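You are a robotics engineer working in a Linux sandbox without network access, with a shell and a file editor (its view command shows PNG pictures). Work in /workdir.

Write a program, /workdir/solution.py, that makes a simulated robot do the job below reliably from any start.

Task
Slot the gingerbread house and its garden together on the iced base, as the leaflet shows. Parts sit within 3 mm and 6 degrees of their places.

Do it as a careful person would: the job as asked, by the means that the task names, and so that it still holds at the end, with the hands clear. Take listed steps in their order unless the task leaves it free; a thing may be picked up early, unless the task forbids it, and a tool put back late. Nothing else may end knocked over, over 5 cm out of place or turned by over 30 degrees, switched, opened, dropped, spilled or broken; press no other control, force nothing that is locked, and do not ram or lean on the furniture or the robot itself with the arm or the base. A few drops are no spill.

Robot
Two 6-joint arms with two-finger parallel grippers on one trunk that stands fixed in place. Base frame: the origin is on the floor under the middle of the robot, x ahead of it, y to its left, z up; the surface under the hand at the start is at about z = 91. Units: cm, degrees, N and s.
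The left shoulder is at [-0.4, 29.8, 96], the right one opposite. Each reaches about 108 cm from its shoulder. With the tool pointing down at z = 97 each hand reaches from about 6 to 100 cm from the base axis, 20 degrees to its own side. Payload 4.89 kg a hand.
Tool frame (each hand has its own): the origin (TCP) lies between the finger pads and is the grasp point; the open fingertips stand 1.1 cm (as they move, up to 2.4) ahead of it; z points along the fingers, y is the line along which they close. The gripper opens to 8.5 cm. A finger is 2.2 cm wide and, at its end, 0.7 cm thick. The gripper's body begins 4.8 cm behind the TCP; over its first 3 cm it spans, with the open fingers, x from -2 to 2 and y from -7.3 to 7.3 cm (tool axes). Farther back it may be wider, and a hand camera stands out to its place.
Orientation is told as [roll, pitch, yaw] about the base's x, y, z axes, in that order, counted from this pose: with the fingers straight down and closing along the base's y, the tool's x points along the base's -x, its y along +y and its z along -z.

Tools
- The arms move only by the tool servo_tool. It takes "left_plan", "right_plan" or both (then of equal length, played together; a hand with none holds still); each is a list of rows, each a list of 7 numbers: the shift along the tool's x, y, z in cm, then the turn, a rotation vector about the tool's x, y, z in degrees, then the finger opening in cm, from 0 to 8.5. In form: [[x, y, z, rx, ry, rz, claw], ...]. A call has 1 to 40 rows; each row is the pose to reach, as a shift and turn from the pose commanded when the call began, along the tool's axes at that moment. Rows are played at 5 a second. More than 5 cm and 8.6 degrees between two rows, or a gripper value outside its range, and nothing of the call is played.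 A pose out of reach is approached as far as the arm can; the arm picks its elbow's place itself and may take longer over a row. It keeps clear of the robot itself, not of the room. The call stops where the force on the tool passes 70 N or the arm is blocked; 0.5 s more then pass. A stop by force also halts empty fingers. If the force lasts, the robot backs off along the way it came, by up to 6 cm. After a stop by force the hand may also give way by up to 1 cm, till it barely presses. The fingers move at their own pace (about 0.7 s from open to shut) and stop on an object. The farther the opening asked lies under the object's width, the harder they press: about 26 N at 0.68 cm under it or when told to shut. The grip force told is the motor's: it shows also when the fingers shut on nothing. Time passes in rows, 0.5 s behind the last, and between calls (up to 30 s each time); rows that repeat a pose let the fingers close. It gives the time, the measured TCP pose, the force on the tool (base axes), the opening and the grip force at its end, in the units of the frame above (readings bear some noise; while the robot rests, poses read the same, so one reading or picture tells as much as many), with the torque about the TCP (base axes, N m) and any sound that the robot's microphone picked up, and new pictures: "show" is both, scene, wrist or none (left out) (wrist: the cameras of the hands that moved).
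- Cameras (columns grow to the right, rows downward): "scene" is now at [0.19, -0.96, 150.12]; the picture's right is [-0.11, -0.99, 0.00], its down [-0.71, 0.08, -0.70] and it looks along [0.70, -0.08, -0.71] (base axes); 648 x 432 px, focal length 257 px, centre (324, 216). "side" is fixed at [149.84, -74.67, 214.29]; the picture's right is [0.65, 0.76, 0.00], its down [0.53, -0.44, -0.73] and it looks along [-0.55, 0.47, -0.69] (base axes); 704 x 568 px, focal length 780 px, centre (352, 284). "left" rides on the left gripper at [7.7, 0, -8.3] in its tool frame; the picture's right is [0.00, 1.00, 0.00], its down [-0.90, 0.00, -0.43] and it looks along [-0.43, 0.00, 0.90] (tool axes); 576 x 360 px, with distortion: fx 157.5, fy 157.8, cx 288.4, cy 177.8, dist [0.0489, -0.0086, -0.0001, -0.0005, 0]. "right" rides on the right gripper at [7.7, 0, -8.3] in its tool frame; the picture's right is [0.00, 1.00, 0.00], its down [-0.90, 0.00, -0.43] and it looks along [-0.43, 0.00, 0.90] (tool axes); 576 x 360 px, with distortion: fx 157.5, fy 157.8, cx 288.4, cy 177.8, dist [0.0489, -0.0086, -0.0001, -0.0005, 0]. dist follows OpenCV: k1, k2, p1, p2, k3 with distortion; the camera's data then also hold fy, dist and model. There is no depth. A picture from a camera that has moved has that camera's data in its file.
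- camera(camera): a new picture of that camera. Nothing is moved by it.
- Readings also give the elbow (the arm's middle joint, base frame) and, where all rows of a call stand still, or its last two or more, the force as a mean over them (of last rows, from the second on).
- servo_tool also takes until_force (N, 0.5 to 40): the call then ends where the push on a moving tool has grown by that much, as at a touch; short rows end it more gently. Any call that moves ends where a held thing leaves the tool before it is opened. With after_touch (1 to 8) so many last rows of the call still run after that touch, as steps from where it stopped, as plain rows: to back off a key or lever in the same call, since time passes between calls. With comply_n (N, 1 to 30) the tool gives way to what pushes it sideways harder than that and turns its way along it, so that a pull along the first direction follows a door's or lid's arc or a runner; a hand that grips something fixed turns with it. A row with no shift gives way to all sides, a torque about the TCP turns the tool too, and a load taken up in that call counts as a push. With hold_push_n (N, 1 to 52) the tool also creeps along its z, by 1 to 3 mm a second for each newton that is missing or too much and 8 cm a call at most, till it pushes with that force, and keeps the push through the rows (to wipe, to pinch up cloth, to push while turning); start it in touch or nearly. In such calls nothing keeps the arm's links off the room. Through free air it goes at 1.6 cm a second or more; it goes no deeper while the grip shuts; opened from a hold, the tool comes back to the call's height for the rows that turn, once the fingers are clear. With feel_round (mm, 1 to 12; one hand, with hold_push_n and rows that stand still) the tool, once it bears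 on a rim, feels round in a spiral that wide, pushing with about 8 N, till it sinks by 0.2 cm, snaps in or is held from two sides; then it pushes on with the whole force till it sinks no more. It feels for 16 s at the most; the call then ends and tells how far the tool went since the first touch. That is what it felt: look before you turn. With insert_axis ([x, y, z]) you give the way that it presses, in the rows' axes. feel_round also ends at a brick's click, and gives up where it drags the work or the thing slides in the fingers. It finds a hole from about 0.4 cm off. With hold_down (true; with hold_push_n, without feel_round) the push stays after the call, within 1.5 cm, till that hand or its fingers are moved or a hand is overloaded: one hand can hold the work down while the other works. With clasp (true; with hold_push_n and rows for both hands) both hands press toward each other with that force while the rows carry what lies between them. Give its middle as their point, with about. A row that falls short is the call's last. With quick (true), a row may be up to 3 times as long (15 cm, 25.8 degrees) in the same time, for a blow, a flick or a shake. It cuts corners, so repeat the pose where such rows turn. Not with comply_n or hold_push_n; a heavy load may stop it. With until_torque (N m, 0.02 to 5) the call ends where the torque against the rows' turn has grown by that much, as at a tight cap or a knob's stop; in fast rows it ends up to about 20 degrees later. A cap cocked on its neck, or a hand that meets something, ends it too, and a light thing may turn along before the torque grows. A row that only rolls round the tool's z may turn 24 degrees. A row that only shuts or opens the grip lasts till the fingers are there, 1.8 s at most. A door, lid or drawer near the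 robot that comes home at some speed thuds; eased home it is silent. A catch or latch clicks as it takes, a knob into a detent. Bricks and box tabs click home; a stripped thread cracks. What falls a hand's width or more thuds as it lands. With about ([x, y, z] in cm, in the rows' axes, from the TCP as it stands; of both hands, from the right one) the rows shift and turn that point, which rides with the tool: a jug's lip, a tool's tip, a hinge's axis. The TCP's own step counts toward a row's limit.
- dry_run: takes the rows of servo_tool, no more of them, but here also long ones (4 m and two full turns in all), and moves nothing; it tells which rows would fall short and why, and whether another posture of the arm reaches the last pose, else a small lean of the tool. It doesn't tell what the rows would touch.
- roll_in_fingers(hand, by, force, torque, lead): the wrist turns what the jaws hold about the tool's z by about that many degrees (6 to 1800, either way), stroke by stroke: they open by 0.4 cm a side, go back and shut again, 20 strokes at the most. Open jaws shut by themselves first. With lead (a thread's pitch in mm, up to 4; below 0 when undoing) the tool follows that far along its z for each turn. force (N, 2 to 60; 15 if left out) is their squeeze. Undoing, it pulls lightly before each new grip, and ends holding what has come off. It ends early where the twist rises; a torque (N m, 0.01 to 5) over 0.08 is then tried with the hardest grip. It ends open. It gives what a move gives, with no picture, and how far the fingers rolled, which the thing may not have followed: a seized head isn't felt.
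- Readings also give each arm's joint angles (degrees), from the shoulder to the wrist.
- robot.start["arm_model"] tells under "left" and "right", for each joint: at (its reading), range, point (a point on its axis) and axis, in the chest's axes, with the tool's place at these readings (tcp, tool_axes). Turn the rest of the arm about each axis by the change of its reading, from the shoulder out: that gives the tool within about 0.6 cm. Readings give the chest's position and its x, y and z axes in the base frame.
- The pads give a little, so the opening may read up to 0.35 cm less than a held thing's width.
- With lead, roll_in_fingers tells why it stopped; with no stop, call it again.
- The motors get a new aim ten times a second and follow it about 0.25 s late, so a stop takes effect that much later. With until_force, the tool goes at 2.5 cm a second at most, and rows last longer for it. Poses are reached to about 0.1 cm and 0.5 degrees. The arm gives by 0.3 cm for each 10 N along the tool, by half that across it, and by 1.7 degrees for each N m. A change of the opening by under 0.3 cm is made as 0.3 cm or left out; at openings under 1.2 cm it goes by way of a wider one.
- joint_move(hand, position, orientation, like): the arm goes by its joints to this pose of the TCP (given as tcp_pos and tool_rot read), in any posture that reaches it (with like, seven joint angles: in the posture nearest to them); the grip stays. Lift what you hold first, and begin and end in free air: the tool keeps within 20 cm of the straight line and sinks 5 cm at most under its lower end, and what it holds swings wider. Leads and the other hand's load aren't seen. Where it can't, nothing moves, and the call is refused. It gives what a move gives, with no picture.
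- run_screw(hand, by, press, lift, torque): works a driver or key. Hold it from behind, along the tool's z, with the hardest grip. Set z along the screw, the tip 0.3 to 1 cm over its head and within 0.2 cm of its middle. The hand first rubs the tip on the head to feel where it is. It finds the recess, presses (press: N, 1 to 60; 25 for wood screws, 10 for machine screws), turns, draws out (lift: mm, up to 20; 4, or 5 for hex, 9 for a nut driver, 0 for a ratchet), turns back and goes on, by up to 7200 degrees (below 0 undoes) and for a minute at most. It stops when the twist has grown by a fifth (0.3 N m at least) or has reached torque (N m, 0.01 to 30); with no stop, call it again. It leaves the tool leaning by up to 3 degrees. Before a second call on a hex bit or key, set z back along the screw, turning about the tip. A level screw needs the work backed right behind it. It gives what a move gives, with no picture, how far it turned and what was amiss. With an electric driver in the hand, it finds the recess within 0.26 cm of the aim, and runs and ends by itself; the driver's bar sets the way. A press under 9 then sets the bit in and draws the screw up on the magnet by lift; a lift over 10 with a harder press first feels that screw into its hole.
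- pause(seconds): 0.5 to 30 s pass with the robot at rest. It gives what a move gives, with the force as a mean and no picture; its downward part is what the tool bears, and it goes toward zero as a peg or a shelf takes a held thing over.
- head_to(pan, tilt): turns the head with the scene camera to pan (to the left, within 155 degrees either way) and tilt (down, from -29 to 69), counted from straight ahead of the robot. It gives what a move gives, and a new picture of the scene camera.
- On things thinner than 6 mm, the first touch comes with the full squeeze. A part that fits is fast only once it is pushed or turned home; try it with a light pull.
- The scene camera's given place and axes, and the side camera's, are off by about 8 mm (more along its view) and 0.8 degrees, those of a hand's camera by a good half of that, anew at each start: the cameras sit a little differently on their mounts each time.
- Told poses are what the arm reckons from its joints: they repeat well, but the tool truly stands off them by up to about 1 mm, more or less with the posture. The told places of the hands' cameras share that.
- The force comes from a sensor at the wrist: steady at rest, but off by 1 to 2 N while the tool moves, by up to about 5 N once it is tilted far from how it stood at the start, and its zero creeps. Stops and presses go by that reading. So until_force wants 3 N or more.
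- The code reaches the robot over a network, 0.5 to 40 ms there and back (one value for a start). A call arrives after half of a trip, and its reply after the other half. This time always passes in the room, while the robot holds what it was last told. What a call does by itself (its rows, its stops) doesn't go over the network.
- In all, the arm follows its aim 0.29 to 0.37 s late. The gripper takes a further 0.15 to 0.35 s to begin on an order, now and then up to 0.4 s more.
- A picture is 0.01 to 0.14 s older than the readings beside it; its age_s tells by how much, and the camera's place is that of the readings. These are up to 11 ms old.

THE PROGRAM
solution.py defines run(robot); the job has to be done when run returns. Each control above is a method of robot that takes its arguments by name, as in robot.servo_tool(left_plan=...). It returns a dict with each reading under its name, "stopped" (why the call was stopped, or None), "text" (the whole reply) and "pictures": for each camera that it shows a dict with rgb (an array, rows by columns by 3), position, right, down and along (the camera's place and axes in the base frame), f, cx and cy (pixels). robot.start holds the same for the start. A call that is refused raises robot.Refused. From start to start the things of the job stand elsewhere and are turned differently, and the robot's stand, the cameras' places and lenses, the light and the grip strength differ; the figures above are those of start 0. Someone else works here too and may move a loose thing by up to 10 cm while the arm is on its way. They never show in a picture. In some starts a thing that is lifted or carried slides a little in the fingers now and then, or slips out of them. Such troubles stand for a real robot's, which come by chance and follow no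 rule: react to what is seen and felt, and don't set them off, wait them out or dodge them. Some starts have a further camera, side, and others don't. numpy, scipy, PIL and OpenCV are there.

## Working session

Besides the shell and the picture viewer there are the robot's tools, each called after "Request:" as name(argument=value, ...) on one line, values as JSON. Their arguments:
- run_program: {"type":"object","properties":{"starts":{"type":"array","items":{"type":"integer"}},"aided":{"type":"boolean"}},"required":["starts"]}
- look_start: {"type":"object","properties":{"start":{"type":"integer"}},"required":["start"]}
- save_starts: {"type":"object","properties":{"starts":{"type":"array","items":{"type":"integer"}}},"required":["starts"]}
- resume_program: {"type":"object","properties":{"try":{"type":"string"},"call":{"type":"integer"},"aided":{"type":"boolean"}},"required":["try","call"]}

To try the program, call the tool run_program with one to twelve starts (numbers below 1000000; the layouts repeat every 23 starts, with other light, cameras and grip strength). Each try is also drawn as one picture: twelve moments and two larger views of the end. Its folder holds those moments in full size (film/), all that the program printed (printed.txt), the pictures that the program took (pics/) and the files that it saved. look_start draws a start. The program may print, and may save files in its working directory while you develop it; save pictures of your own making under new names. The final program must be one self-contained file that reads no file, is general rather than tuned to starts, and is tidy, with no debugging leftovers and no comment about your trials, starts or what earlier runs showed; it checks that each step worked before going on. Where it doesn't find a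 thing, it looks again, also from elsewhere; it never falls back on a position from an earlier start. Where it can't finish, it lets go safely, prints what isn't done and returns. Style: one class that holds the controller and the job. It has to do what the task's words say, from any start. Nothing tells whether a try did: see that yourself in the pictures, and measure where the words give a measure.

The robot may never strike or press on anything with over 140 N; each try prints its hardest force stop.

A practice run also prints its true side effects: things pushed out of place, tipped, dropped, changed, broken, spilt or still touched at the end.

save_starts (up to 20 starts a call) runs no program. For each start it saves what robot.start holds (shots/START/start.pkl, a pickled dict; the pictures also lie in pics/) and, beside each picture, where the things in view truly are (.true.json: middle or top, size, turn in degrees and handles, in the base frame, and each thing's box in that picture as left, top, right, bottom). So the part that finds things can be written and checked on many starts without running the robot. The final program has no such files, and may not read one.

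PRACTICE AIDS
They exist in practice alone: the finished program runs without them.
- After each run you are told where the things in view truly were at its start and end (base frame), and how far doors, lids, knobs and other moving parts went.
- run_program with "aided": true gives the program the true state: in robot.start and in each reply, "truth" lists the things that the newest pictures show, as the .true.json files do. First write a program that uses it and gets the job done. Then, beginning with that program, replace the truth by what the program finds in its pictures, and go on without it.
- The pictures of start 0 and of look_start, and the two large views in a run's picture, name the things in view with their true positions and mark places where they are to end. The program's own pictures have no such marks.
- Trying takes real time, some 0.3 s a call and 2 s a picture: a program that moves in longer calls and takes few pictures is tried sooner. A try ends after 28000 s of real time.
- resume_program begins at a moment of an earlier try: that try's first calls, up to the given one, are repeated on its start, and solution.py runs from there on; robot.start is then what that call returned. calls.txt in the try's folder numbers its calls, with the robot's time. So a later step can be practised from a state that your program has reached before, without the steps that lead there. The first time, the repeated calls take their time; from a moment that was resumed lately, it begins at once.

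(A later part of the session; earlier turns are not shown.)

```bash
cd /workdir; ls; wc -l src/*.py
```

```text
ba.npy
ba.py
cal010.pkl
dev.py
e1.py
e2.py
e3.py
ed.py
lg
lib0.py
log.txt
mk
mkr
mont.py
pics
runs
sb.py
shots
solution.py
src
src_024
src_026
src_029
start0
sv.py
sw.py
t1.py
t10.py
t11.py
t12.py
t13.py
t14.py
t15.py
t16.py
t17.py
t18.py
t19.py
t2.py
t20.py
t21.py
t22.py
t23.py
t24.py
t25.py
t26.py
t27.py
t28.py
t29.py
t3.py
t4.py
t5.py
t6.py
t7.py
t8.py
t9.py
util.py
  449 src/a_model.py
  666 src/b2_job.py
  640 src/b_job.py
    4 src/c_run.py
   90 src/z_debug.py
   24 src/z_drop.py
    4 src/z_only.py
 1877 total
```

```bash
cd /workdir; cat src/a_model.py
```

```text
"""Slots the gingerbread house and its garden together on the iced base.

Every thing is modelled as a set of convex pieces. The same models serve to find the things in
the pictures, to measure their poses by their edges, and to keep the hands clear of them.
Lengths are in cm, angles in degrees, forces in N. A pose is a 4 x 4 matrix.
"""
from collections import namedtuple
from functools import lru_cache
from itertools import chain, islice, product
from types import SimpleNamespace

import cv2
import numpy as np
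from numpy.linalg import inv, norm
from scipy.sparse.csgraph import dijkstra
from scipy.spatial import ConvexHull
from scipy.spatial.distance import cdist
from scipy.spatial.transform import Rotation

# ---------------------------------------------------------------- poses

X, Y, UP = np.eye(3)


def pose(shift=(0, 0, 0), turn=(0, 0, 0)):
    """The pose with this shift and this rotation vector."""
    matrix = np.eye(4)
    matrix[:3, :3] = cv2.Rodrigues(np.radians(np.array(turn, float)))[0]
    matrix[:3, 3] = shift
    return matrix


def step(numbers):
    return pose(numbers[:3], numbers[3:6])


def numbers_of(matrix):
    """The shift and the rotation vector of a pose, as six numbers."""
    return np.r_[matrix[:3, 3], Rotation.from_matrix(matrix[:3, :3]).as_rotvec(degrees=True)]


def carry(matrix, points):
    return np.asarray(points) @ matrix[:3, :3].T + matrix[:3, 3]


def unit(vectors):
    return vectors / (norm(vectors, axis=-1, keepdims=True) + 1e-12)


def from_axes(origin, z_axis, y_hint):
    """The pose with this z axis whose y axis is nearest to the hint."""
    z = unit(np.array(z_axis, float))
    x = unit(np.cross(y_hint, z))
    return np.vstack([np.c_[x, np.cross(z, x), z, origin], [0, 0, 0, 1]])


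def angle(a, b):
    return np.degrees(np.arccos(np.clip(unit(a) @ unit(b), -1, 1)))


def turn_onto(a, b):
    """The least turn that takes one direction onto another."""
    return pose(turn=unit(np.cross(a, b)) * angle(a, b))


def ramp(value, zero_at, one_at):
    return np.clip((value - zero_at) / (one_at - zero_at), 0, 1)


SAME = pose()
HALF_TURN = pose(turn=(0, 0, 180))
FINGERS_DOWN = pose(turn=(0, 180, 0))

# ---------------------------------------------------------------- shapes

COLOURS = {
    "table": (130, 124, 112), "wood": (112, 92, 66), "white": (135, 133, 130),
    "hole": (42, 34, 26), "ginger": (96, 55, 28), "green": (30, 68, 38), "pink": (135, 95, 104),
    "red": (112, 32, 31), "yellow": (128, 100, 23), "stick": (148, 146, 143),
    "black": (30, 29, 28), "paper": (135, 133, 130), "shade": (95, 92, 88), "room": (90, 90, 90), "unknown": (0, 0, 0)}
COLOUR_NUMBER = {name: number for number, name in enumerate(COLOURS)}
UNMEASURED = [COLOUR_NUMBER[name] for name in ("paper", "shade", "wood", "unknown")]
ANY_BRIGHTNESS = [COLOUR_NUMBER[name] for name in ("room", "yellow")]
LOG_COLOUR = np.log(np.array(list(COLOURS.values())) + 6.0)


def piece(colour, corners, spacing=0.35):
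    """A convex piece: its planes, and points along its edges with their directions."""
    corners = np.unique(np.round(corners, 5), axis=0)
    planes = np.unique(ConvexHull(corners).equations.round(4) + 0.0, axis=0)
    lies_on = (np.abs(corners @ planes[:, :3].T + planes[:, 3]) < 3e-3).astype(int)
    points, directions = [], []
    for i, j in np.argwhere(np.triu(lies_on @ lies_on.T >= 2, 1)):
        edge = corners[j] - corners[i]
        if norm(edge) > 0.05:
            count = int(np.ceil(norm(edge) / spacing))
            points += [corners[i] + edge * (k + 0.5) / count for k in range(count)]
            directions += [unit(edge)] * count
    low, high = corners.min(0), corners.max(0)
    bounds = np.r_[np.c_[np.eye(3), -high], np.c_[-np.eye(3), low]]
    return SimpleNamespace(
        colour=COLOUR_NUMBER[colour], corners=corners, planes=np.r_[planes, bounds],
        low=low, high=high, centre=(low + high) / 2, radius=norm(high - low) / 2,
        points=np.array(points), directions=np.array(directions))


def box(colour, x, y, z, spacing=0.35):
    return piece(colour, list(product(x, y, z)), spacing)


def plate(colour, middle, *sides):
    """A plate 0.8 thick from convex outlines (x, z): one across its middle, the others mirrored."""
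    outlines = [middle + [(-x, z) for x, z in middle]]
    outlines += [[(sign * x, z) for x, z in side] for side in sides for sign in (1, -1)]
    return [piece(colour, [(x, y, z) for x, z in outline for y in (-0.4, 0.4)])
            for outline in outlines]


def rod(colour, radius, span, at=SAME, spacing=0.35):
    """A round rod along z."""
    turns = np.arange(16) * np.pi / 8
    ring = 1.013 * radius * np.c_[np.cos(turns), np.sin(turns)]
    return piece(colour, carry(at, [(x, y, z) for x, y in ring for z in span]), spacing)


def directions_all_round(count):
    z = np.linspace(-1, 1, 2 * count + 1)[1::2]
    turns = np.arange(count) * np.pi * (3 - np.sqrt(5))
    return np.c_[np.sqrt(1 - z * z) * np.cos(turns), np.sqrt(1 - z * z) * np.sin(turns), z]


def marking(x, y, length, width=0.9, z=0):
    """The mouth of a slot."""
    return box("hole", (x - length / 2, x + length / 2), (y - width / 2, y + width / 2),
               (z - 0.01, z + 0.01), max(0.25, length / 20))


def leaning(colour, across, heights):
    """A patch of the leaflet, which leans back."""
    return piece(colour, [(x, 0.47 * z + y, z) for x, y, z in product(across, (0, 0.5), heights)], 2)


def lollipop(colour):
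    """Its origin is the middle of the ball; the stick points along -z."""
    return [piece(colour, 1.215 * directions_all_round(110)), rod("paper", 0.27, (-STICK, -1.1), spacing=0.2)]


TABLE_TOP = 91.0
BOARD_TOP = 92.2
BASE_TOP = 94.6
STICK = 5.2
ALONG_X = pose(turn=(0, 90, 0))
GABLE_SIDES = ([(4.55, 0), (5.45, 0), (5.45, 3), (4.55, 3)],
               [(5.45, 0), (6.9, 0), (6.9, 5), (5.45, 6.45)],
               [(6.9, 0), (8, 0), (8, 5.05), (7.47, 5.57), (6.9, 5)])
TREE_TIERS = ([(0.45, 0.8), (3.2, 0.8), (2.05, 3.4), (0.45, 3.4)],
              [(0.45, 3.4), (2.6, 3.4), (1.35, 5.8), (0.45, 5.8)])

# A plate's origin is where its middle meets the top of the base; the base's is on its top.
SHAPES = {
    "table": [box("table", (19, 125), (-75, 95), (-4, 0), 50)],
    "mast": [box("unknown", (-9, 3), (-4, 4), (80, 140), 50),
             box("unknown", (-12, 7), (-10, 10), (140, 165), 50)],
    "board": [box("wood", (-12.5, 67.3), (-25.65, 7.65), (-1.2, 0), 1.5),
              box("wood", (-9.5, 9.5), (-10.8, 6.3), (0, 2.2), 1),
              box("wood", (45.5, 64.5), (-9.05, 6.75), (0, 2.2), 1),
              *[box("wood", (x - 0.5, x + 0.5), (-13.4, -11.4), (0, 1), 1) for x in (51, 59)],
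              *[marking(0, y, 16.3 if y >= 0 else 13.1, z=2.2) for y in (-9, -4.5, 0, 4.5)],
              *[marking(x, y, 6.8, z=2.2) for x, y in product((50, 60), (-3.2, 1, 5.2))],
              *[marking(x, -7.6, 0.66, 0.66, 2.2) for x in (51.5, 58.5)]],
    "leaflet": [leaning("white", (-21, 21), (0, 26.7)), leaning("hole", (-19.7, 10.6), (24.5, 26.1)),
                *[leaning("ginger", (x - 1.6, x + 1.6), (z - 1.2, z + 1.2))
                  for x, z in ((-5.2, 20.8), (5.2, 20.8), (15.4, 20.8), (-2.4, 5.6), (11.2, 5.6))]],
    "base": [box("white", (-14, 14), (-11, 11), (-0.02, 0), 1.2),
             box("shade", (-14, 14), (-11, 11), (-2.1, -0.02), 1.5),
             box("unknown", (-14.5, 14.5), (-11.5, 11.5), (-2.4, -2.1), 1.5),
             marking(-4.5, 8.5, 5.1), marking(-7.5, -0.5, 2.5), marking(-1.5, -0.5, 2.5),
             marking(9.5, 5.5, 2.5), marking(9.5, -4.5, 2.5),
             marking(-10.1, -9.2, 3.7), marking(1.1, -9.2, 3.7),
             marking(-8.5, -5.5, 0.66, 0.66), marking(-0.5, -5.5, 0.66, 0.66),
             *[rod("hole", 0.68, (-0.01, 0.03), pose((-4.5, -2.2 - 1.95 * k, 0)))
               for k in range(5)]],
    "door gable": plate("ginger", [(1.5, 5.1), (1.5, 10.4), (0, 11.9)],
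                        [(1.5, 0), (4.55, 0), (4.55, 7.35), (1.5, 10.4)],
                        [(0, 5.1), (1.5, 4.3), (1.5, 5.1)],
                        [(1.8, 0), (1.8, -1.2), (4.2, -1.2), (4.2, 0)], *GABLE_SIDES),
    "window gable": plate("ginger", [(4.55, 0), (4.55, 7.35), (0, 11.9)],
                          [(0, 0), (0, -1.2), (2.5, -1.2), (2.5, 0)], *GABLE_SIDES),
    "wall": plate("ginger", [(6.4, 3), (6.4, 6)], [(0, 0), (4.05, 0), (4.05, 3), (0, 3)],
                  [(4.95, 0), (6.4, 0), (6.4, 3), (4.95, 3)]),
    "lower tree half": plate("green", [(0.45, -1.2), (0.45, 3.8)], *TREE_TIERS,
                             [(0.45, -1.2), (1.2, -1.2), (1.2, 0.8), (0.45, 0.8)],
                             [(0.45, 5.8), (1.85, 5.8), (1.06, 7.5), (0.45, 7.5)]),
    "pointed tree half": plate("green", [(1.85, 5.8), (0, 9.8)], *TREE_TIERS,
                               [(0.45, 0), (1.2, 0), (1.2, 0.8), (0.45, 0.8)],
                               [(0, 3.8), (0.45, 3.8), (0.45, 5.8), (0, 5.8)]),
    "fence": plate("ginger", [(0.6, 0), (0.6, 2.7), (0, 3.3)],
                   [(0, 0), (0, -1.2), (1.8, -1.2), (1.8, 0)],
                   *[[(x - 0.6, 0), (x + 0.6, 0), (x + 0.6, 2.7), (x, 3.3), (x - 0.6, 2.7)]
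                     for x in (1.2, 2.4)]),
    "roof": [box("ginger", (-4.9, 4.9), (-6.5, 6.5), (-0.4, 0.4), 0.5), rod("pink", 1, (0.4, 2.2))],
    "candy stick": [rod("red" if k % 2 else "stick", 0.6,
                        (11 * k / 15 - 5.5, 11 * (k + 1) / 15 - 5.5), ALONG_X) for k in range(15)],
    "red lollipop": lollipop("red"),
    "yellow lollipop": lollipop("yellow"),
}


@lru_cache(maxsize=None)
def gripped_roof(yaw, force):
    """A roof gives a little between pads that close square to this direction."""
    turn = pose(turn=(0, 0, yaw))
    squash = turn @ np.diag([1, 0.985 - 0.004 * force, 1, 1]) @ inv(turn)
    return [piece(list(COLOURS)[p.colour], carry(squash, p.corners)) for p in SHAPES["roof"]]


# ---------------------------------------------------------------- the robot

SIDES = {"left": 1, "right": -1}
UPPER_ARM, FOREARM, SIDE_STEP, WRIST_STEP, HAND_LENGTH = 42.5, 39.2, 13.4, 10.0, 24.21
SHOULDER, ARM_RADIUS = np.array([6.0, -42.0, 96.0]), 6.0
JOINT_RANGE = np.array([(-24.5, 110), (-60, 100), (16, 150), (-55, 260), (22, 158), (-168, 168)])
STEPS = np.array([0.1, 0.1, 0.1, 0.5, 0.5, 0.5])  # the arm moves by whole steps of this size


def other(hand):
    return "left" if hand == "right" else "right"


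def finger_tip(gap):
    """How far the finger tips stand ahead of the TCP."""
    return np.sqrt(5.7 ** 2 - (gap / 2 - 0.6) ** 2) - 3.3


@lru_cache(maxsize=None)
def gripper(gap):
    """The pieces of a hand and its camera at this opening, in its tool frame."""
    g, tip = gap / 2, finger_tip(gap)
    links = [("black", 1.1, [(g, tip), (g + 0.72, tip), (g + 0.72, tip - 3.8), (g, tip - 3.8)]),
             ("unknown", 1.1, [(g + 0.7, tip - 0.65), (g + 1.45, tip - 0.9),
                               (g + 1.45, tip - 4), (g + 0.7, tip - 4)]),
             ("unknown", 1.4, [(g, tip - 3.8), (g + 1.45, tip - 3.9), (g + 3.1, tip - 4.6),
                               (g + 3.1, tip - 6), (g, tip - 6.3)]),
             ("unknown", 1.4, [(g + 3.1, tip - 4.6), (6.4 + 0.2 * g, -6.6 - 0.5 * g),
                               (6.4 + 0.2 * g, -8.5 - 0.4 * g), (3, -10), (g + 1.5, tip - 6)]),
             ("unknown", 2.0, [(g, tip - 4.9), (g + 1.4, tip - 4.9), (2, -10), (0.6, -10)])]
    pieces = [piece(colour, [(x, sign * y, z) for y, z in outline for x in (-half, half)], 0.5)
              for colour, half, outline in links for sign in (1, -1)]
    palm = [(x, sign * y, z) for half, y, z in ((1.9, 2.8, -4.8), (3.2, 4, -7), (3.8, 4, -9.3))
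            for x in (-half, half) for sign in (1, -1)]
    return pieces + [piece("unknown", palm, 0.7), rod("unknown", 4, (-19, -9.3), spacing=2),
                     box("unknown", (-6.2, -3.5), (-2, 2), (-12.5, -8), 0.7),
                     box("unknown", (4, 9.7), (-2.4, 2.4), (-12, -7.8), 0.7)]


@lru_cache(maxsize=None)
def gripper_points(gap):
    """Points all over a hand, each with the room that it is to keep."""
    points = np.vstack([array for p in gripper(gap) for array in (p.points, p.corners)])
    return np.c_[points, np.clip(0.08 * (finger_tip(gap) - 2 - points[:, 2]), 0, 1)]


def mirrored(matrix, hand):
    """The left arm is the mirror image of the right one."""
    mirror = np.diag([1.0, -SIDES[hand], 1, 1])
    return mirror @ matrix @ mirror


def shoulder_of(hand):
    return SHOULDER * (1, -SIDES[hand], 1)


def joints_for(hand, tool):
    """The six joint angles for a tool pose, or None where they are out of the working range."""
    x, _, z, tcp = mirrored(tool, hand)[:3].T
    wrist = tcp - HAND_LENGTH * z - SHOULDER
    if norm(wrist[:2]) < 1.5 * SIDE_STEP:
        return None
    swing = np.arctan2(wrist[1], wrist[0]) - np.arcsin(SIDE_STEP / norm(wrist[:2]))
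    ahead = np.array([np.cos(swing), np.sin(swing), 0])
    aside = np.array([-ahead[1], ahead[0], 0])
    link = unit(np.cross(z, aside))
    end = wrist - WRIST_STEP * link
    out, up = end @ ahead, end[2]
    cosine = (out ** 2 + up ** 2 - UPPER_ARM ** 2 - FOREARM ** 2) / (2 * UPPER_ARM * FOREARM)
    elbow = np.arccos(np.clip(cosine, -1, 1))
    lift = np.arctan2(out, up) - np.arctan2(FOREARM * np.sin(elbow), UPPER_ARM + FOREARM * cosine)
    pitch = lift + elbow + np.arctan2(link[2], link @ ahead)
    roll = np.arctan2(np.cross(-link, x) @ z, -link @ x)
    joints = np.degrees([swing, lift, elbow, pitch, np.arccos(z @ aside), roll])
    return joints if np.all((joints > JOINT_RANGE[:, 0]) & (joints < JOINT_RANGE[:, 1])) else None


def arm_at(hand, joints):
    """The tool pose at these joint angles, and balls (x, y, z, radius) that enclose the arm."""
    swing, lift, elbow, pitch, tilt, roll = np.radians(joints)
    ahead = np.array([np.cos(swing), np.sin(swing), 0])
    aside = np.array([-ahead[1], ahead[0], 0])
    upper, fore, link = (np.sin(a) * ahead + np.cos(a) * UP
                         for a in (lift, lift + elbow, lift + elbow - pitch + np.pi / 2))
    bend = SHOULDER + UPPER_ARM * upper
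    end = bend + FOREARM * fore
    corner = end + SIDE_STEP * aside
    wrist = corner + WRIST_STEP * link
    z = np.cos(tilt) * aside + np.sin(tilt) * np.cross(aside, link)
    x = -np.cos(roll) * link - np.sin(roll) * np.cross(z, link)
    tool = np.vstack([np.c_[x, np.cross(z, x), z, wrist + HAND_LENGTH * z], [0, 0, 0, 1]])
    spine = [SHOULDER + SIDE_STEP * aside + 10 * upper, bend + SIDE_STEP * aside,
             bend, end, corner, wrist, wrist + 5 * z]
    centres = np.vstack([np.linspace(a, b, int(norm(b - a) / 4) + 2)
                         for a, b in zip(spine, spine[1:])])
    return mirrored(tool, hand), np.c_[centres * (1, -SIDES[hand], 1), np.full(len(centres), ARM_RADIUS)]


# ---------------------------------------------------------------- rays and distances

def bounds_of(pieces):
    return np.min([p.low for p in pieces], axis=0), np.max([p.high for p in pieces], axis=0)


def distance_to(pieces, points, radii, limit):
    """The least distance from balls to pieces, counted up to the limit."""
    low, high = bounds_of(pieces)
    near = np.maximum(points - high, low - points).max(1) - radii < limit
    points, radii = points[near], radii[near]
    for p in pieces if near.any() else ():
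        limit = min(limit, ((points @ p.planes[:, :3].T + p.planes[:, 3]).max(1) - radii).min())
    return limit


def hits(p, origins, rays):
    """The rays (unit vectors) that hit a piece, and how far they run."""
    to_centre = p.centre - origins
    along = np.maximum(np.einsum("ij,ij->i", rays, to_centre), 0)
    near = np.flatnonzero(np.einsum("ij,ij->i", to_centre, to_centre) - along ** 2 < p.radius ** 2)
    if not len(near):
        return near, np.zeros(0)
    slopes = rays[near] @ p.planes[:, :3].T + 1e-12
    runs = -(origins[near] @ p.planes[:, :3].T + p.planes[:, 3]) / slopes
    enter = np.where(slopes < 0, runs, -np.inf).max(1)
    leave = np.where(slopes > 0, runs, np.inf).min(1)
    hit = (enter < leave) & (enter > 0)
    return near[hit], enter[hit]


# ---------------------------------------------------------------- pictures

GAMMA = 2.2
ACROSS_STICK = np.linspace(-0.7, 0.7, 15)


def project(lens, points):
    """Array coordinates (column, row) of points that are given in the camera's frame."""
    depth = np.maximum(points[..., 2], 1e-3)
    x, y = points[..., 0] / depth, points[..., 1] / depth
    k1, k2, p1, p2, _ = lens.get("dist", np.zeros(5))
    square = np.minimum(x * x + y * y, 5)
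    scale = 1 + square * (k1 + k2 * square)
    column = x * scale + 2 * p1 * x * y + p2 * (square + 2 * x * x)
    row = y * scale + p1 * (square + 2 * y * y) + 2 * p2 * x * y
    return np.stack([lens["cx"] + lens["f"] * column,
                     lens["cy"] + lens.get("fy", lens["f"]) * row], -1) - 0.5


def sample(image, pixels):
    """The image's values at a two-dimensional array of pixels; 0 outside it."""
    pixels = np.clip(pixels, -9, 9999).astype(np.float32)
    return cv2.remap(image, pixels[..., 0], pixels[..., 1], cv2.INTER_LINEAR)


def colour_maps(image):
    """For each telling colour, how much each pixel looks like it (0 to 1)."""
    logs = np.log(cv2.GaussianBlur(image, (0, 0), 0.7) + 4)
    warm, sunny = logs[..., 0] - logs[..., 1], logs[..., 1] - logs[..., 2]
    light = logs[..., 1] - np.percentile(logs[..., 1], 90)
    around = cv2.morphologyEx(logs, cv2.MORPH_CLOSE, np.ones((13, 13)))
    white = ramp(around[..., 0] - around[..., 2], 0.3, 0.15) * ramp(
        around[..., 1] - np.percentile(logs[..., 1], 90), -0.7, -0.4)

    def without_icing(share):
        return cv2.morphologyEx(share, cv2.MORPH_CLOSE, np.ones((7, 7)))

    return {
        "ginger": without_icing(ramp(warm, 0.28, 0.42) * ramp(sunny - 0.35 * warm, 0, 0.15)
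                                * ramp(sunny - warm, 0.75, 0.5)),
        "green": without_icing(ramp(warm, -0.15, -0.4) * ramp(sunny, 0.2, 0.4)),
        "pink": ramp(warm, 0.1, 0.2) * ramp(warm, 0.7, 0.5) * ramp(sunny, 0.08, -0.02)
        * ramp(light, -1.3, -0.9),
        "red": ramp(warm, 0.4, 0.7) * ramp(sunny - 0.35 * warm, 0.1, -0.05),
        "yellow": ramp(sunny - warm, 0.4, 0.7) * ramp(warm, -0.05, 0.08) * ramp(light, -1.4, -1),
        "hole": ramp(around[..., 1] - logs[..., 1], 0.12, 0.6) * white,
        "white": white * ramp(around[..., 1] - logs[..., 1], 0.3, 0.1)}


def find_edges(image, pixels, normals, colours, reach):
    """Looks along each normal for the step from the first of its two colours to the second.

    Gives how far from the pixel the step lies, and whether there is one.
    """
    half = int(np.clip(reach, 3, 7))
    places = np.arange(-2 * reach - 7, 2 * reach + 8) / 2
    profiles = sample(image, pixels[:, None] + places[:, None] * normals[:, None])
    soften = np.eye(3) - 0.22
    expected = (LOG_COLOUR[colours[:, 1]] - LOG_COLOUR[colours[:, 0]]) @ soften
    expected -= np.isin(colours, ANY_BRIGHTNESS).any(1, keepdims=True) * expected.mean(1, keepdims=True)
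    size = norm(expected, axis=1, keepdims=True) + 1e-6
    sums = np.cumsum(np.log(profiles + 6) @ soften, axis=1)
    sums = np.concatenate([np.zeros_like(sums[:, :1]), sums], axis=1)
    at = np.arange(7, len(places) - 7)
    steps = (sums[:, at + half + 1] - sums[:, at + 1] - sums[:, at] + sums[:, at - half]) / half
    strength = np.where(size > 0.15, np.einsum("nmc,nc->nm", steps, expected) / size ** 2,
                        norm(steps, axis=2) / 0.12)
    peaks = np.zeros(strength.shape, bool)
    peaks[:, 1:-1] = (strength[:, 1:-1] >= strength[:, :-2]) & (strength[:, 1:-1] > strength[:, 2:])
    merit = peaks * np.minimum(strength, 0.8 + 0.1 * strength) * (1 - 0.4 * (places[at] / reach) ** 2)
    best = merit.argmax(1)
    rows = np.arange(len(best))
    window = profiles[rows[:, None], at[best][:, None] + np.arange(-5, 6)] ** GAMMA
    rises = np.maximum(np.einsum("nmc,nc->nm", np.diff(window, axis=1),
                                 window[:, -1] - window[:, 0]), 1e-6) ** 2
    offsets = places[at[best]] + rises @ np.linspace(-2.25, 2.25, 10) / rises.sum(1)
    return offsets, peaks[rows, best] & (strength[rows, best] > 0.25)


def stick_patterns():
    """Orthogonal profiles across a stick: two for what lies behind it, two for its shading."""
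    fine = np.linspace(-0.27, 0.27, 28)
    blur = np.exp(-0.5 * ((ACROSS_STICK[:, None] - fine) / 0.11) ** 2)
    return np.linalg.qr(np.c_[ACROSS_STICK ** 0, ACROSS_STICK, blur.sum(1), blur @ fine], "complete")[0]


def stick_likeness(profiles):
    """How much colour profiles look like that of a white stick, be it lit or in shade (0 to 1)."""
    power = ((np.swapaxes(profiles, -1, -2) @ stick_patterns()) ** 2).sum(-2)
    stick = power[..., 2:4].sum(-1)
    colourless = ramp(np.ptp(profiles[..., len(ACROSS_STICK) // 2, :], axis=-1), 0.45, 0.28)
    return colourless * stick / (stick + 0.5 * power[..., 1] + 4 * power[..., 4:].sum(-1) + 0.02)


def solve(errors, spread, start):
    """The numbers that make the pixel errors small, robustly, and lie about `spread` from 0."""
    numbers = np.array(start, float)
    for width in (3, 1.5, 0.8, 0.5, 0.5):
        now = errors(numbers)
        slopes = np.stack([errors(numbers + 1e-3 * e) - now for e in np.eye(len(numbers))], 1) * 1e3
        weighted = slopes.T * (1.5 / (1 + (now / width) ** 2))
        numbers -= np.linalg.solve(weighted @ slopes + np.diag(spread ** -2.0),
                                   weighted @ now + numbers / spread ** 2)
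    return numbers
```

```bash
cd /workdir; sed -n 1,330p src/b_job.py
```

```text
# ---------------------------------------------------------------- the job

# Where each part stands in its rack, in the frame of the board that carries both racks.
RACKED = {
    "wall 1": (0, -9, 0.3), "wall 2": (0, -4.5, 0.3),
    "door gable": (0, 0, 1.5), "window gable": (0, 4.5, 1.5),
    "fence 1": (50, -3.2, 1.5), "fence 2": (60, -3.2, 1.5),
    "lower tree half 1": (50, 1, 1.5), "lower tree half 2": (60, 1, 1.5),
    "pointed tree half 1": (50, 5.2, 0.3), "pointed tree half 2": (60, 5.2, 0.3),
    "candy stick": (55, -12.4, 1.4)}
LOOSE = ("roof 1", "roof 2", "red lollipop", "yellow lollipop")

# The leaflet's steps in their order: where each part ends, in the frame of the base.
CROSSWISE = (0, 0, 90)
HOLE_DEPTH = 1.2
PLACES = {
    "window gable": pose((-4.5, 8.5, 0)), "door gable": pose((-4.5, -0.5, 0)),
    "wall 1": pose((-9.5, 4, 0), CROSSWISE), "wall 2": pose((0.5, 4, 0), CROSSWISE),
    "roof 1": pose((-8.22, 4, 8.75), (0, -45, 0)),
    "roof 2": pose((-0.78, 4, 8.75), (0, 45, 0)) @ HALF_TURN,
    "candy stick": pose((-4.5, 4, 12.75), CROSSWISE),
    "lower tree half 1": pose((9.5, 5.5, 0)), "lower tree half 2": pose((9.5, -4.5, 0)),
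    "pointed tree half 1": pose((9.5, 5.5, 0), CROSSWISE),
    "pointed tree half 2": pose((9.5, -4.5, 0), CROSSWISE),
    "red lollipop": pose((-8.5, -5.5, STICK - HOLE_DEPTH)),
    "yellow lollipop": pose((-0.5, -5.5, STICK - HOLE_DEPTH)),
    "fence 1": pose((-10.1, -9.2, 0)), "fence 2": pose((1.1, -9.2, 0))}

# The plates that a part slots onto, and the height at which its slots catch them.
SUPPORTS = {"wall 1": ("door gable", "window gable"), "wall 2": ("door gable", "window gable"),
            "pointed tree half 1": ("lower tree half 1",),
            "pointed tree half 2": ("lower tree half 2",)}
CATCH = {"wall": 3.0, "pointed tree half": 3.8}
UNCOVERED = ("candy stick", "pointed tree half", "red lollipop", "yellow lollipop", "fence")
ON_RIDGE = ("roof", "candy stick")  # nothing but friction keeps these from moving along it

# pinch: the height at which the fingers take the part, foot: that of its lowest end,
# entry: how far over its place it first may touch, width: what lies between the pads,
# opening: that of the fingers as they come and go.
Handling = namedtuple("Handling", "pinch foot entry width opening")
HANDLING = {
    "window gable": Handling(9.3, -1.2, 1.2, 0.8, 2.0),
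    "door gable": Handling(9.3, -1.2, 1.2, 0.8, 2.0),
    "wall": Handling(4.7, 0, 7.4, 0.8, 2.0),
    "roof": Handling(1.6, 0, 0.9, 2.05, 3.6),
    "candy stick": Handling(0.68, 0, 0.6, 1.2, 2.4),
    "lower tree half": Handling(6.5, -1.2, 1.2, 0.8, 2.0),
    "pointed tree half": Handling(8.72, 0, 7.5, 0.8, 1.8),
    "red lollipop": Handling(0, -STICK, HOLE_DEPTH, 2.15, 3.6),
    "yellow lollipop": Handling(0, -STICK, HOLE_DEPTH, 2.15, 3.6),
    "fence": Handling(2.0, -1.2, 1.2, 0.8, 1.8)}

# Other ways to take a part, for when it lies so that the usual one is barred. Each gives where the
# finger tips end, the way that they point, the line along which they close, the width and the opening.
BY_SLOT = [((6.75, 0.15, 4.25), Y, X, 2.55, 2.8)]
BY_TIER = [((0, 0.2, 3.9), Y, X, 5.2, 6.6)]
BY_STICK = [(0.3 * way - 2.7 * UP, way, np.cross(way, UP), 0.54, 2)
            for way in (pose(turn=(0, 0, turn))[:3, 0] for turn in range(0, 91, 10))]
MAKESHIFTS = {
    "window gable": BY_SLOT, "door gable": BY_SLOT,
    "wall": [((2.9, 0.2, 3), Y, UP, 6, 7.2)], "fence": [((0, 0.2, 1.4), Y, X, 6, 7.2)],
    "roof": [((-3.3, 0, 0), X, UP, 0.8, 2), ((0, -4.9, 0), Y, UP, 0.8, 2)], "candy stick": [],
    "lower tree half": BY_TIER, "pointed tree half": BY_TIER,
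    "red lollipop": BY_STICK, "yellow lollipop": BY_STICK}

# hold: the tool's pose in the part's frame.
Grasp = namedtuple("Grasp", "hand hold width opening makeshift")

TABLE_FRONT, TABLE_MIDDLE, TABLE_REACH = 30, (62, 3), (36, 62)
SKY = directions_all_round(160)[88:]
WAYS_OUT = [(0, 4), (0, 8), (9, 0), (0, 13), (8, 8), (0, 19), (20, 0), (0, 26), (16, 14)]
DETOURS = np.array([(15, 0, 0, 0, 0, 0), (0, 15, 0, 15, 0, 0), (0, 0, 15, 15, 0, 0)])
JOINT_WEIGHTS = np.array([1, 1, 0.7, 0.4, 0.4, 0.2])
AT_REST = (-23, 0, 62, 62, 90, 0)
FULL_GAP = 8.5
APPROACH, LIFT, HOVER = 4.5, 3.2, 2.2
TOUCH, SEATED = 3.5, 0.35
ATTEMPTS = 8
SQUEEZES, LIGHT_GRIP = (0.2, 0.26, 0.33, 0.4, 0.5), 3.5  # gingerbread keeps a dent from about 7 N on

# Where to try again, along a part and across it, when it has met a rim.
TRIES = np.array([[(0, 0), (0, 1), (0, -1), (1, 0), (-1, 0)],
                  [(0, 0), (0, 2), (0, -2), (2, 0), (-2, 0)],
                  [(0, 0), (1, 1), (-1, -1), (1, -1), (-1, 1)]])


def kind_of(name):
    return name.rstrip(" 12")


def is_plate(name):
    return HANDLING[kind_of(name)].width < 1


def is_support(name):
    return any(name in supports for supports in SUPPORTS.values())


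def tries(name):
    """Where to aim a part, beside its place: rounds of tries."""
    if kind_of(name) in CATCH:
        return TRIES[..., ::-1] * (0.15, 0.1)
    if "roof" in name:
        return TRIES * (0.1, 0.05) + (0.12, 0)  # it slides down to the gables' lips by itself
    return TRIES * (0.11 if "lollipop" in name else (0.14 if is_plate(name) else 0.06, 0.055))


def spread(shift, turn):
    """How far a pose may be off: along its axes, and about them."""
    return np.r_[np.broadcast_to(shift, 3), np.broadcast_to(turn, 3)].astype(float)


IN_SLOT = spread((0.04, 0.05, 0.04), (1.5, 0.2, 0.5))


def yaw_of(matrix):
    return np.degrees(np.arctan2(matrix[1, 0], matrix[0, 0]))


def slanted(azimuth, elevation, distance):
    return carry(pose(turn=(0, 0, azimuth)) @ pose(turn=(0, -elevation, 0)), (distance, 0, 0))


def cheapest_first(choices):
    """Sorts tuples by the cost that each begins with."""
    return sorted(choices, key=lambda choice: choice[0])


def strain(joints):
    """A cost for postures near the arm's limits."""
    if joints is None:
        return np.inf
    return (max(35 - joints[2], 0) / 8 + max(-15 - joints[0], 0) / 10
            + ((joints[4] - 90) / 50) ** 2 + (joints[5] / 150) ** 6)


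class GingerbreadBuilder:
    """Keeps a model of the table, moves the arms through it and builds the house."""

    def __init__(self, robot):
        self.robot = robot
        self.tools, self.gaps, self.grips, self.forces = {}, {}, {}, {}
        self.openings = dict.fromkeys(SIDES, FULL_GAP)
        self.parent, self.local, self.tints = {}, {}, {}
        self.finishing = False
        self.read(robot.start)
        self.put("table", pose((0, 0, TABLE_TOP)))
        self.put("mast", SAME)
        for hand in SIDES:
            self.put(hand + " camera", self.told_pose(robot.start["pictures"][hand]), hand)

    # ------------------------------------------------------------ the model of the table

    def put(self, name, world_pose, parent=None):
        """Notes where a thing is; from now on it rides with its parent."""
        self.local[name] = inv(self.pose_of(parent)) @ world_pose
        self.parent[name] = parent

    def forget(self, name):
        self.local.pop(name, None)
        self.parent.pop(name, None)

    def pose_of(self, name, view=None):
        """A thing's pose in the robot's base frame, now or when a view was taken."""
        if name is None:
            return SAME
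        if name in SIDES:
            return (view or self).tools[name]
        return self.pose_of(self.parent[name], view) @ self.local[name]

    def middle_of(self, name):
        return carry(self.pose_of(name), np.mean(bounds_of(self.pieces_of(name)), axis=0))

    def pieces_of(self, name, view=None):
        if name in SIDES:
            return gripper(round((view or self).gaps[name], 1))
        if "roof" in name and self.parent[name] in SIDES:
            return gripped_roof(round(yaw_of(inv(self.local[name])) / 5) * 5,
                                round(self.grips[self.parent[name]]))
        return SHAPES.get(kind_of(name), [])

    def riders(self, name):
        return [n for n, parent in self.parent.items() if parent == name and self.pieces_of(n)]

    def clearance(self, hand, joints, gap, limit, ignore=(), load=(), other_joints=None):
        """How near the arm, and the points of a load (tool frame), come to anything else."""
        tool, arm = arm_at(hand, joints)
        other_tool, other_arm = arm_at(
            other(hand), self.joints[other(hand)] if other_joints is None else other_joints)
        balls = np.vstack([gripper_points(round(gap, 1)), *[np.c_[p, np.zeros(len(p))] for p in load]])
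        points = np.vstack([carry(tool, balls[:, :3]), arm[:, :3]])
        radii = np.r_[balls[:, 3], arm[:, 3]]
        for name in [*self.local, other(hand)]:
            if name not in ignore and self.parent.get(name) != hand and self.pieces_of(name):
                at = other_tool if name in SIDES else self.pose_of(name)
                limit = distance_to(self.pieces_of(name), carry(inv(at), points), radii, limit)
        return min(limit, (cdist(points, other_arm[:, :3]).min(1) - radii).min() - ARM_RADIUS - 2)

    # ------------------------------------------------------------ moving

    def read(self, reply):
        self.joints = {hand: np.delete(reply[hand + "_joint angles"], 2) for hand in SIDES}
        for hand in SIDES:
            turn = Rotation.from_euler("xyz", reply[hand + "_tool_rot"], degrees=True)
            self.tools[hand] = pose(reply[hand + "_tcp_pos"],
                                    turn.as_rotvec(degrees=True)) @ FINGERS_DOWN
            self.gaps[hand], self.grips[hand] = reply[hand + "_finger_gap"], reply[hand + "_grip_force"]
            self.forces[hand] = np.array(reply.get(hand + "_mean force")
                                         or reply[hand + "_contact_force"])

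    def play(self, hand, rows, **options):
        """Plays rows of six numbers with the opening that the hand is to have."""
        plan = [[*map(float, row), float(self.openings[hand])] for row in rows]
        try:
            reply = self.robot.servo_tool(**{hand + "_plan": plan}, **options)
        except self.robot.Refused as refusal:
            return {"stopped": str(refusal)}
        self.read(reply)
        return reply

    def set_fingers(self, hand, opening):
        if opening != self.openings[hand]:
            self.openings[hand] = opening
            self.play(hand, np.zeros((6, 6)))

    def glide(self, hand, goal, pace=0.4, touch=None):
        """Moves the tool straight to the goal, so far a row; tells whether nothing stopped it."""
        for _ in range(6):
            move = numbers_of(inv(self.tools[hand]) @ goal)
            count = int(max(norm(move[:3]) / pace, norm(move[3:]) / 3)) + 1
            rows = [np.round(move * k / count / STEPS) * STEPS for k in range(1, min(count, 38) + 1)]
            if self.play(hand, rows + rows[-1:] * 2, **({"until_force": touch} if touch else {}))["stopped"]:
                return False
            if count <= 38:
                return True
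        return False

    def shift(self, hand, by, pace=0.4, touch=None):
        return self.glide(hand, pose(by) @ self.tools[hand], pace, touch)

    @staticmethod
    def leg(hand, start, end):
        """Joint angles from start to end, one set for each row, setting off and ending gently."""
        tools = [arm_at(hand, joints)[0] for joints in np.linspace(start, end, 9)]
        steps = np.array([numbers_of(inv(a) @ b) for a, b in zip(tools, tools[1:])])
        rows = 8 * max(norm(steps[:, :3], axis=1).max() / 4.2, norm(steps[:, 3:], axis=1).max() / 7.4,
                       np.abs(end - start).max() / 8 / 9)
        count = int(rows * np.pi / 2) + 2
        return [start + (end - start) * (1 - np.cos(np.pi * k / count)) / 2
                for k in range(1, count + 1)]

    @staticmethod
    def withdrawn(hand, tool, back, rise):
        """Joint angles for the tool so far back and higher; if need be drawn in, or else leaning."""
        inward = unit((shoulder_of(hand) - tool[:3, 3]) * (1, 1, 0))
        tool = pose(rise * UP) @ tool @ pose((0, 0, -back))
        axis = np.cross(UP, inward) @ tool[:3, :3]
        for tools in ((pose(way * inward) @ tool for way in range(0, back + rise + 1, 2)),
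                      (tool @ pose(turn=lean * axis) for lean in range(0, 31, 5))):
            postures = (joints_for(hand, tool) for tool in tools)
            yield from islice((joints for joints in postures if joints is not None), 1)

    def route(self, hand, goal):
        """Rows of joint angles that lead to the goal clear of everything, or None."""
        start, first, last = self.tools[hand], self.joints[hand], joints_for(hand, goal)
        if last is None:
            return None
        load = [carry(self.local[name], p.points[::2])
                for name in self.riders(hand) for p in self.pieces_of(name)]
        gap = self.gaps[hand] if load else self.openings[hand]
        ends = [(tool[:3, 3], self.clearance(hand, joints, gap, 1.5, load=load))
                for tool, joints in ((start, first), (goal, last))]
        stops = [joints for tool in (start, goal) for way in WAYS_OUT
                 for joints in self.withdrawn(hand, tool, *way)]
        stops = np.array([first, last, *np.unique(stops, axis=0)])
        chance = np.random.default_rng(0)
        detours = [chance.choice(stops, (40, 2)).mean(1) + chance.normal(size=(40, 3)) @ DETOURS,
                   chance.choice(stops, 30) + chance.normal(size=(30, 3)) @ DETOURS / 3]
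        stops = np.vstack([stops, np.clip(np.vstack(detours), *JOINT_RANGE.T)])
        lengths = cdist(stops * JOINT_WEIGHTS, stops * JOINT_WEIGHTS) + 8

        def is_clear(joints):
            tcp = arm_at(hand, joints)[0][:3, 3]
            needs = [(norm(tcp - at), room - 0.1) for at, room in ends]
            need = min(2.5, *(max(room, min(room, 0) + 0.12 * way) for way, room in needs))
            return self.clearance(hand, joints, gap, need, load=load) >= need

        @lru_cache(maxsize=None)
        def is_open(a, b):
            way = norm(arm_at(hand, stops[a])[0][:3, 3] - arm_at(hand, stops[b])[0][:3, 3])
            count = int(max(way / 1.5, np.abs(stops[a] - stops[b]).max() / 6)) + 2
            return all(map(is_clear, chance.permutation(np.linspace(stops[a], stops[b], count + 1))))

        for attempt in range(250):
            if attempt == 1:
                lengths[:, [not is_clear(joints) for joints in stops]] = np.inf
            before = dijkstra(lengths, indices=0, return_predecessors=True)[1]
            path = [1]
            while path[0] > 0:
                path.insert(0, before[path[0]])
            if path[0] < 0:
                break
            legs = list(zip(path, path[1:]))
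            closed = next((leg for leg in legs if not is_open(*leg)), None)
            if closed is None:
                return [joints for a, b in legs for joints in self.leg(hand, stops[a], stops[b])] + [last]
            lengths[closed] = np.inf
        return None

    def travel(self, hand, goal):
        """Takes the tool to the goal through free air; tells whether it got there."""
        route = self.route(hand, goal)
        if route is None:
            return False
        tools = [arm_at(hand, joints)[0] for joints in route]
        while tools:
            rows = []
            while tools and len(rows) < 40 and not (rows and norm(rows[-1][3:]) > 140):
                end = tools.pop(0)
                rows.append(numbers_of(inv(self.tools[hand]) @ end))
            stopped = self.play(hand, rows)["stopped"]
            miss = numbers_of(inv(self.tools[hand]) @ end)
            if stopped or norm(miss[:3]) > 0.7 or norm(miss[3:]) > 2:
                return False
        return True

    def park(self, *hands):
        """Takes these hands, or both, out of the way; one may have to wait for the other."""
```

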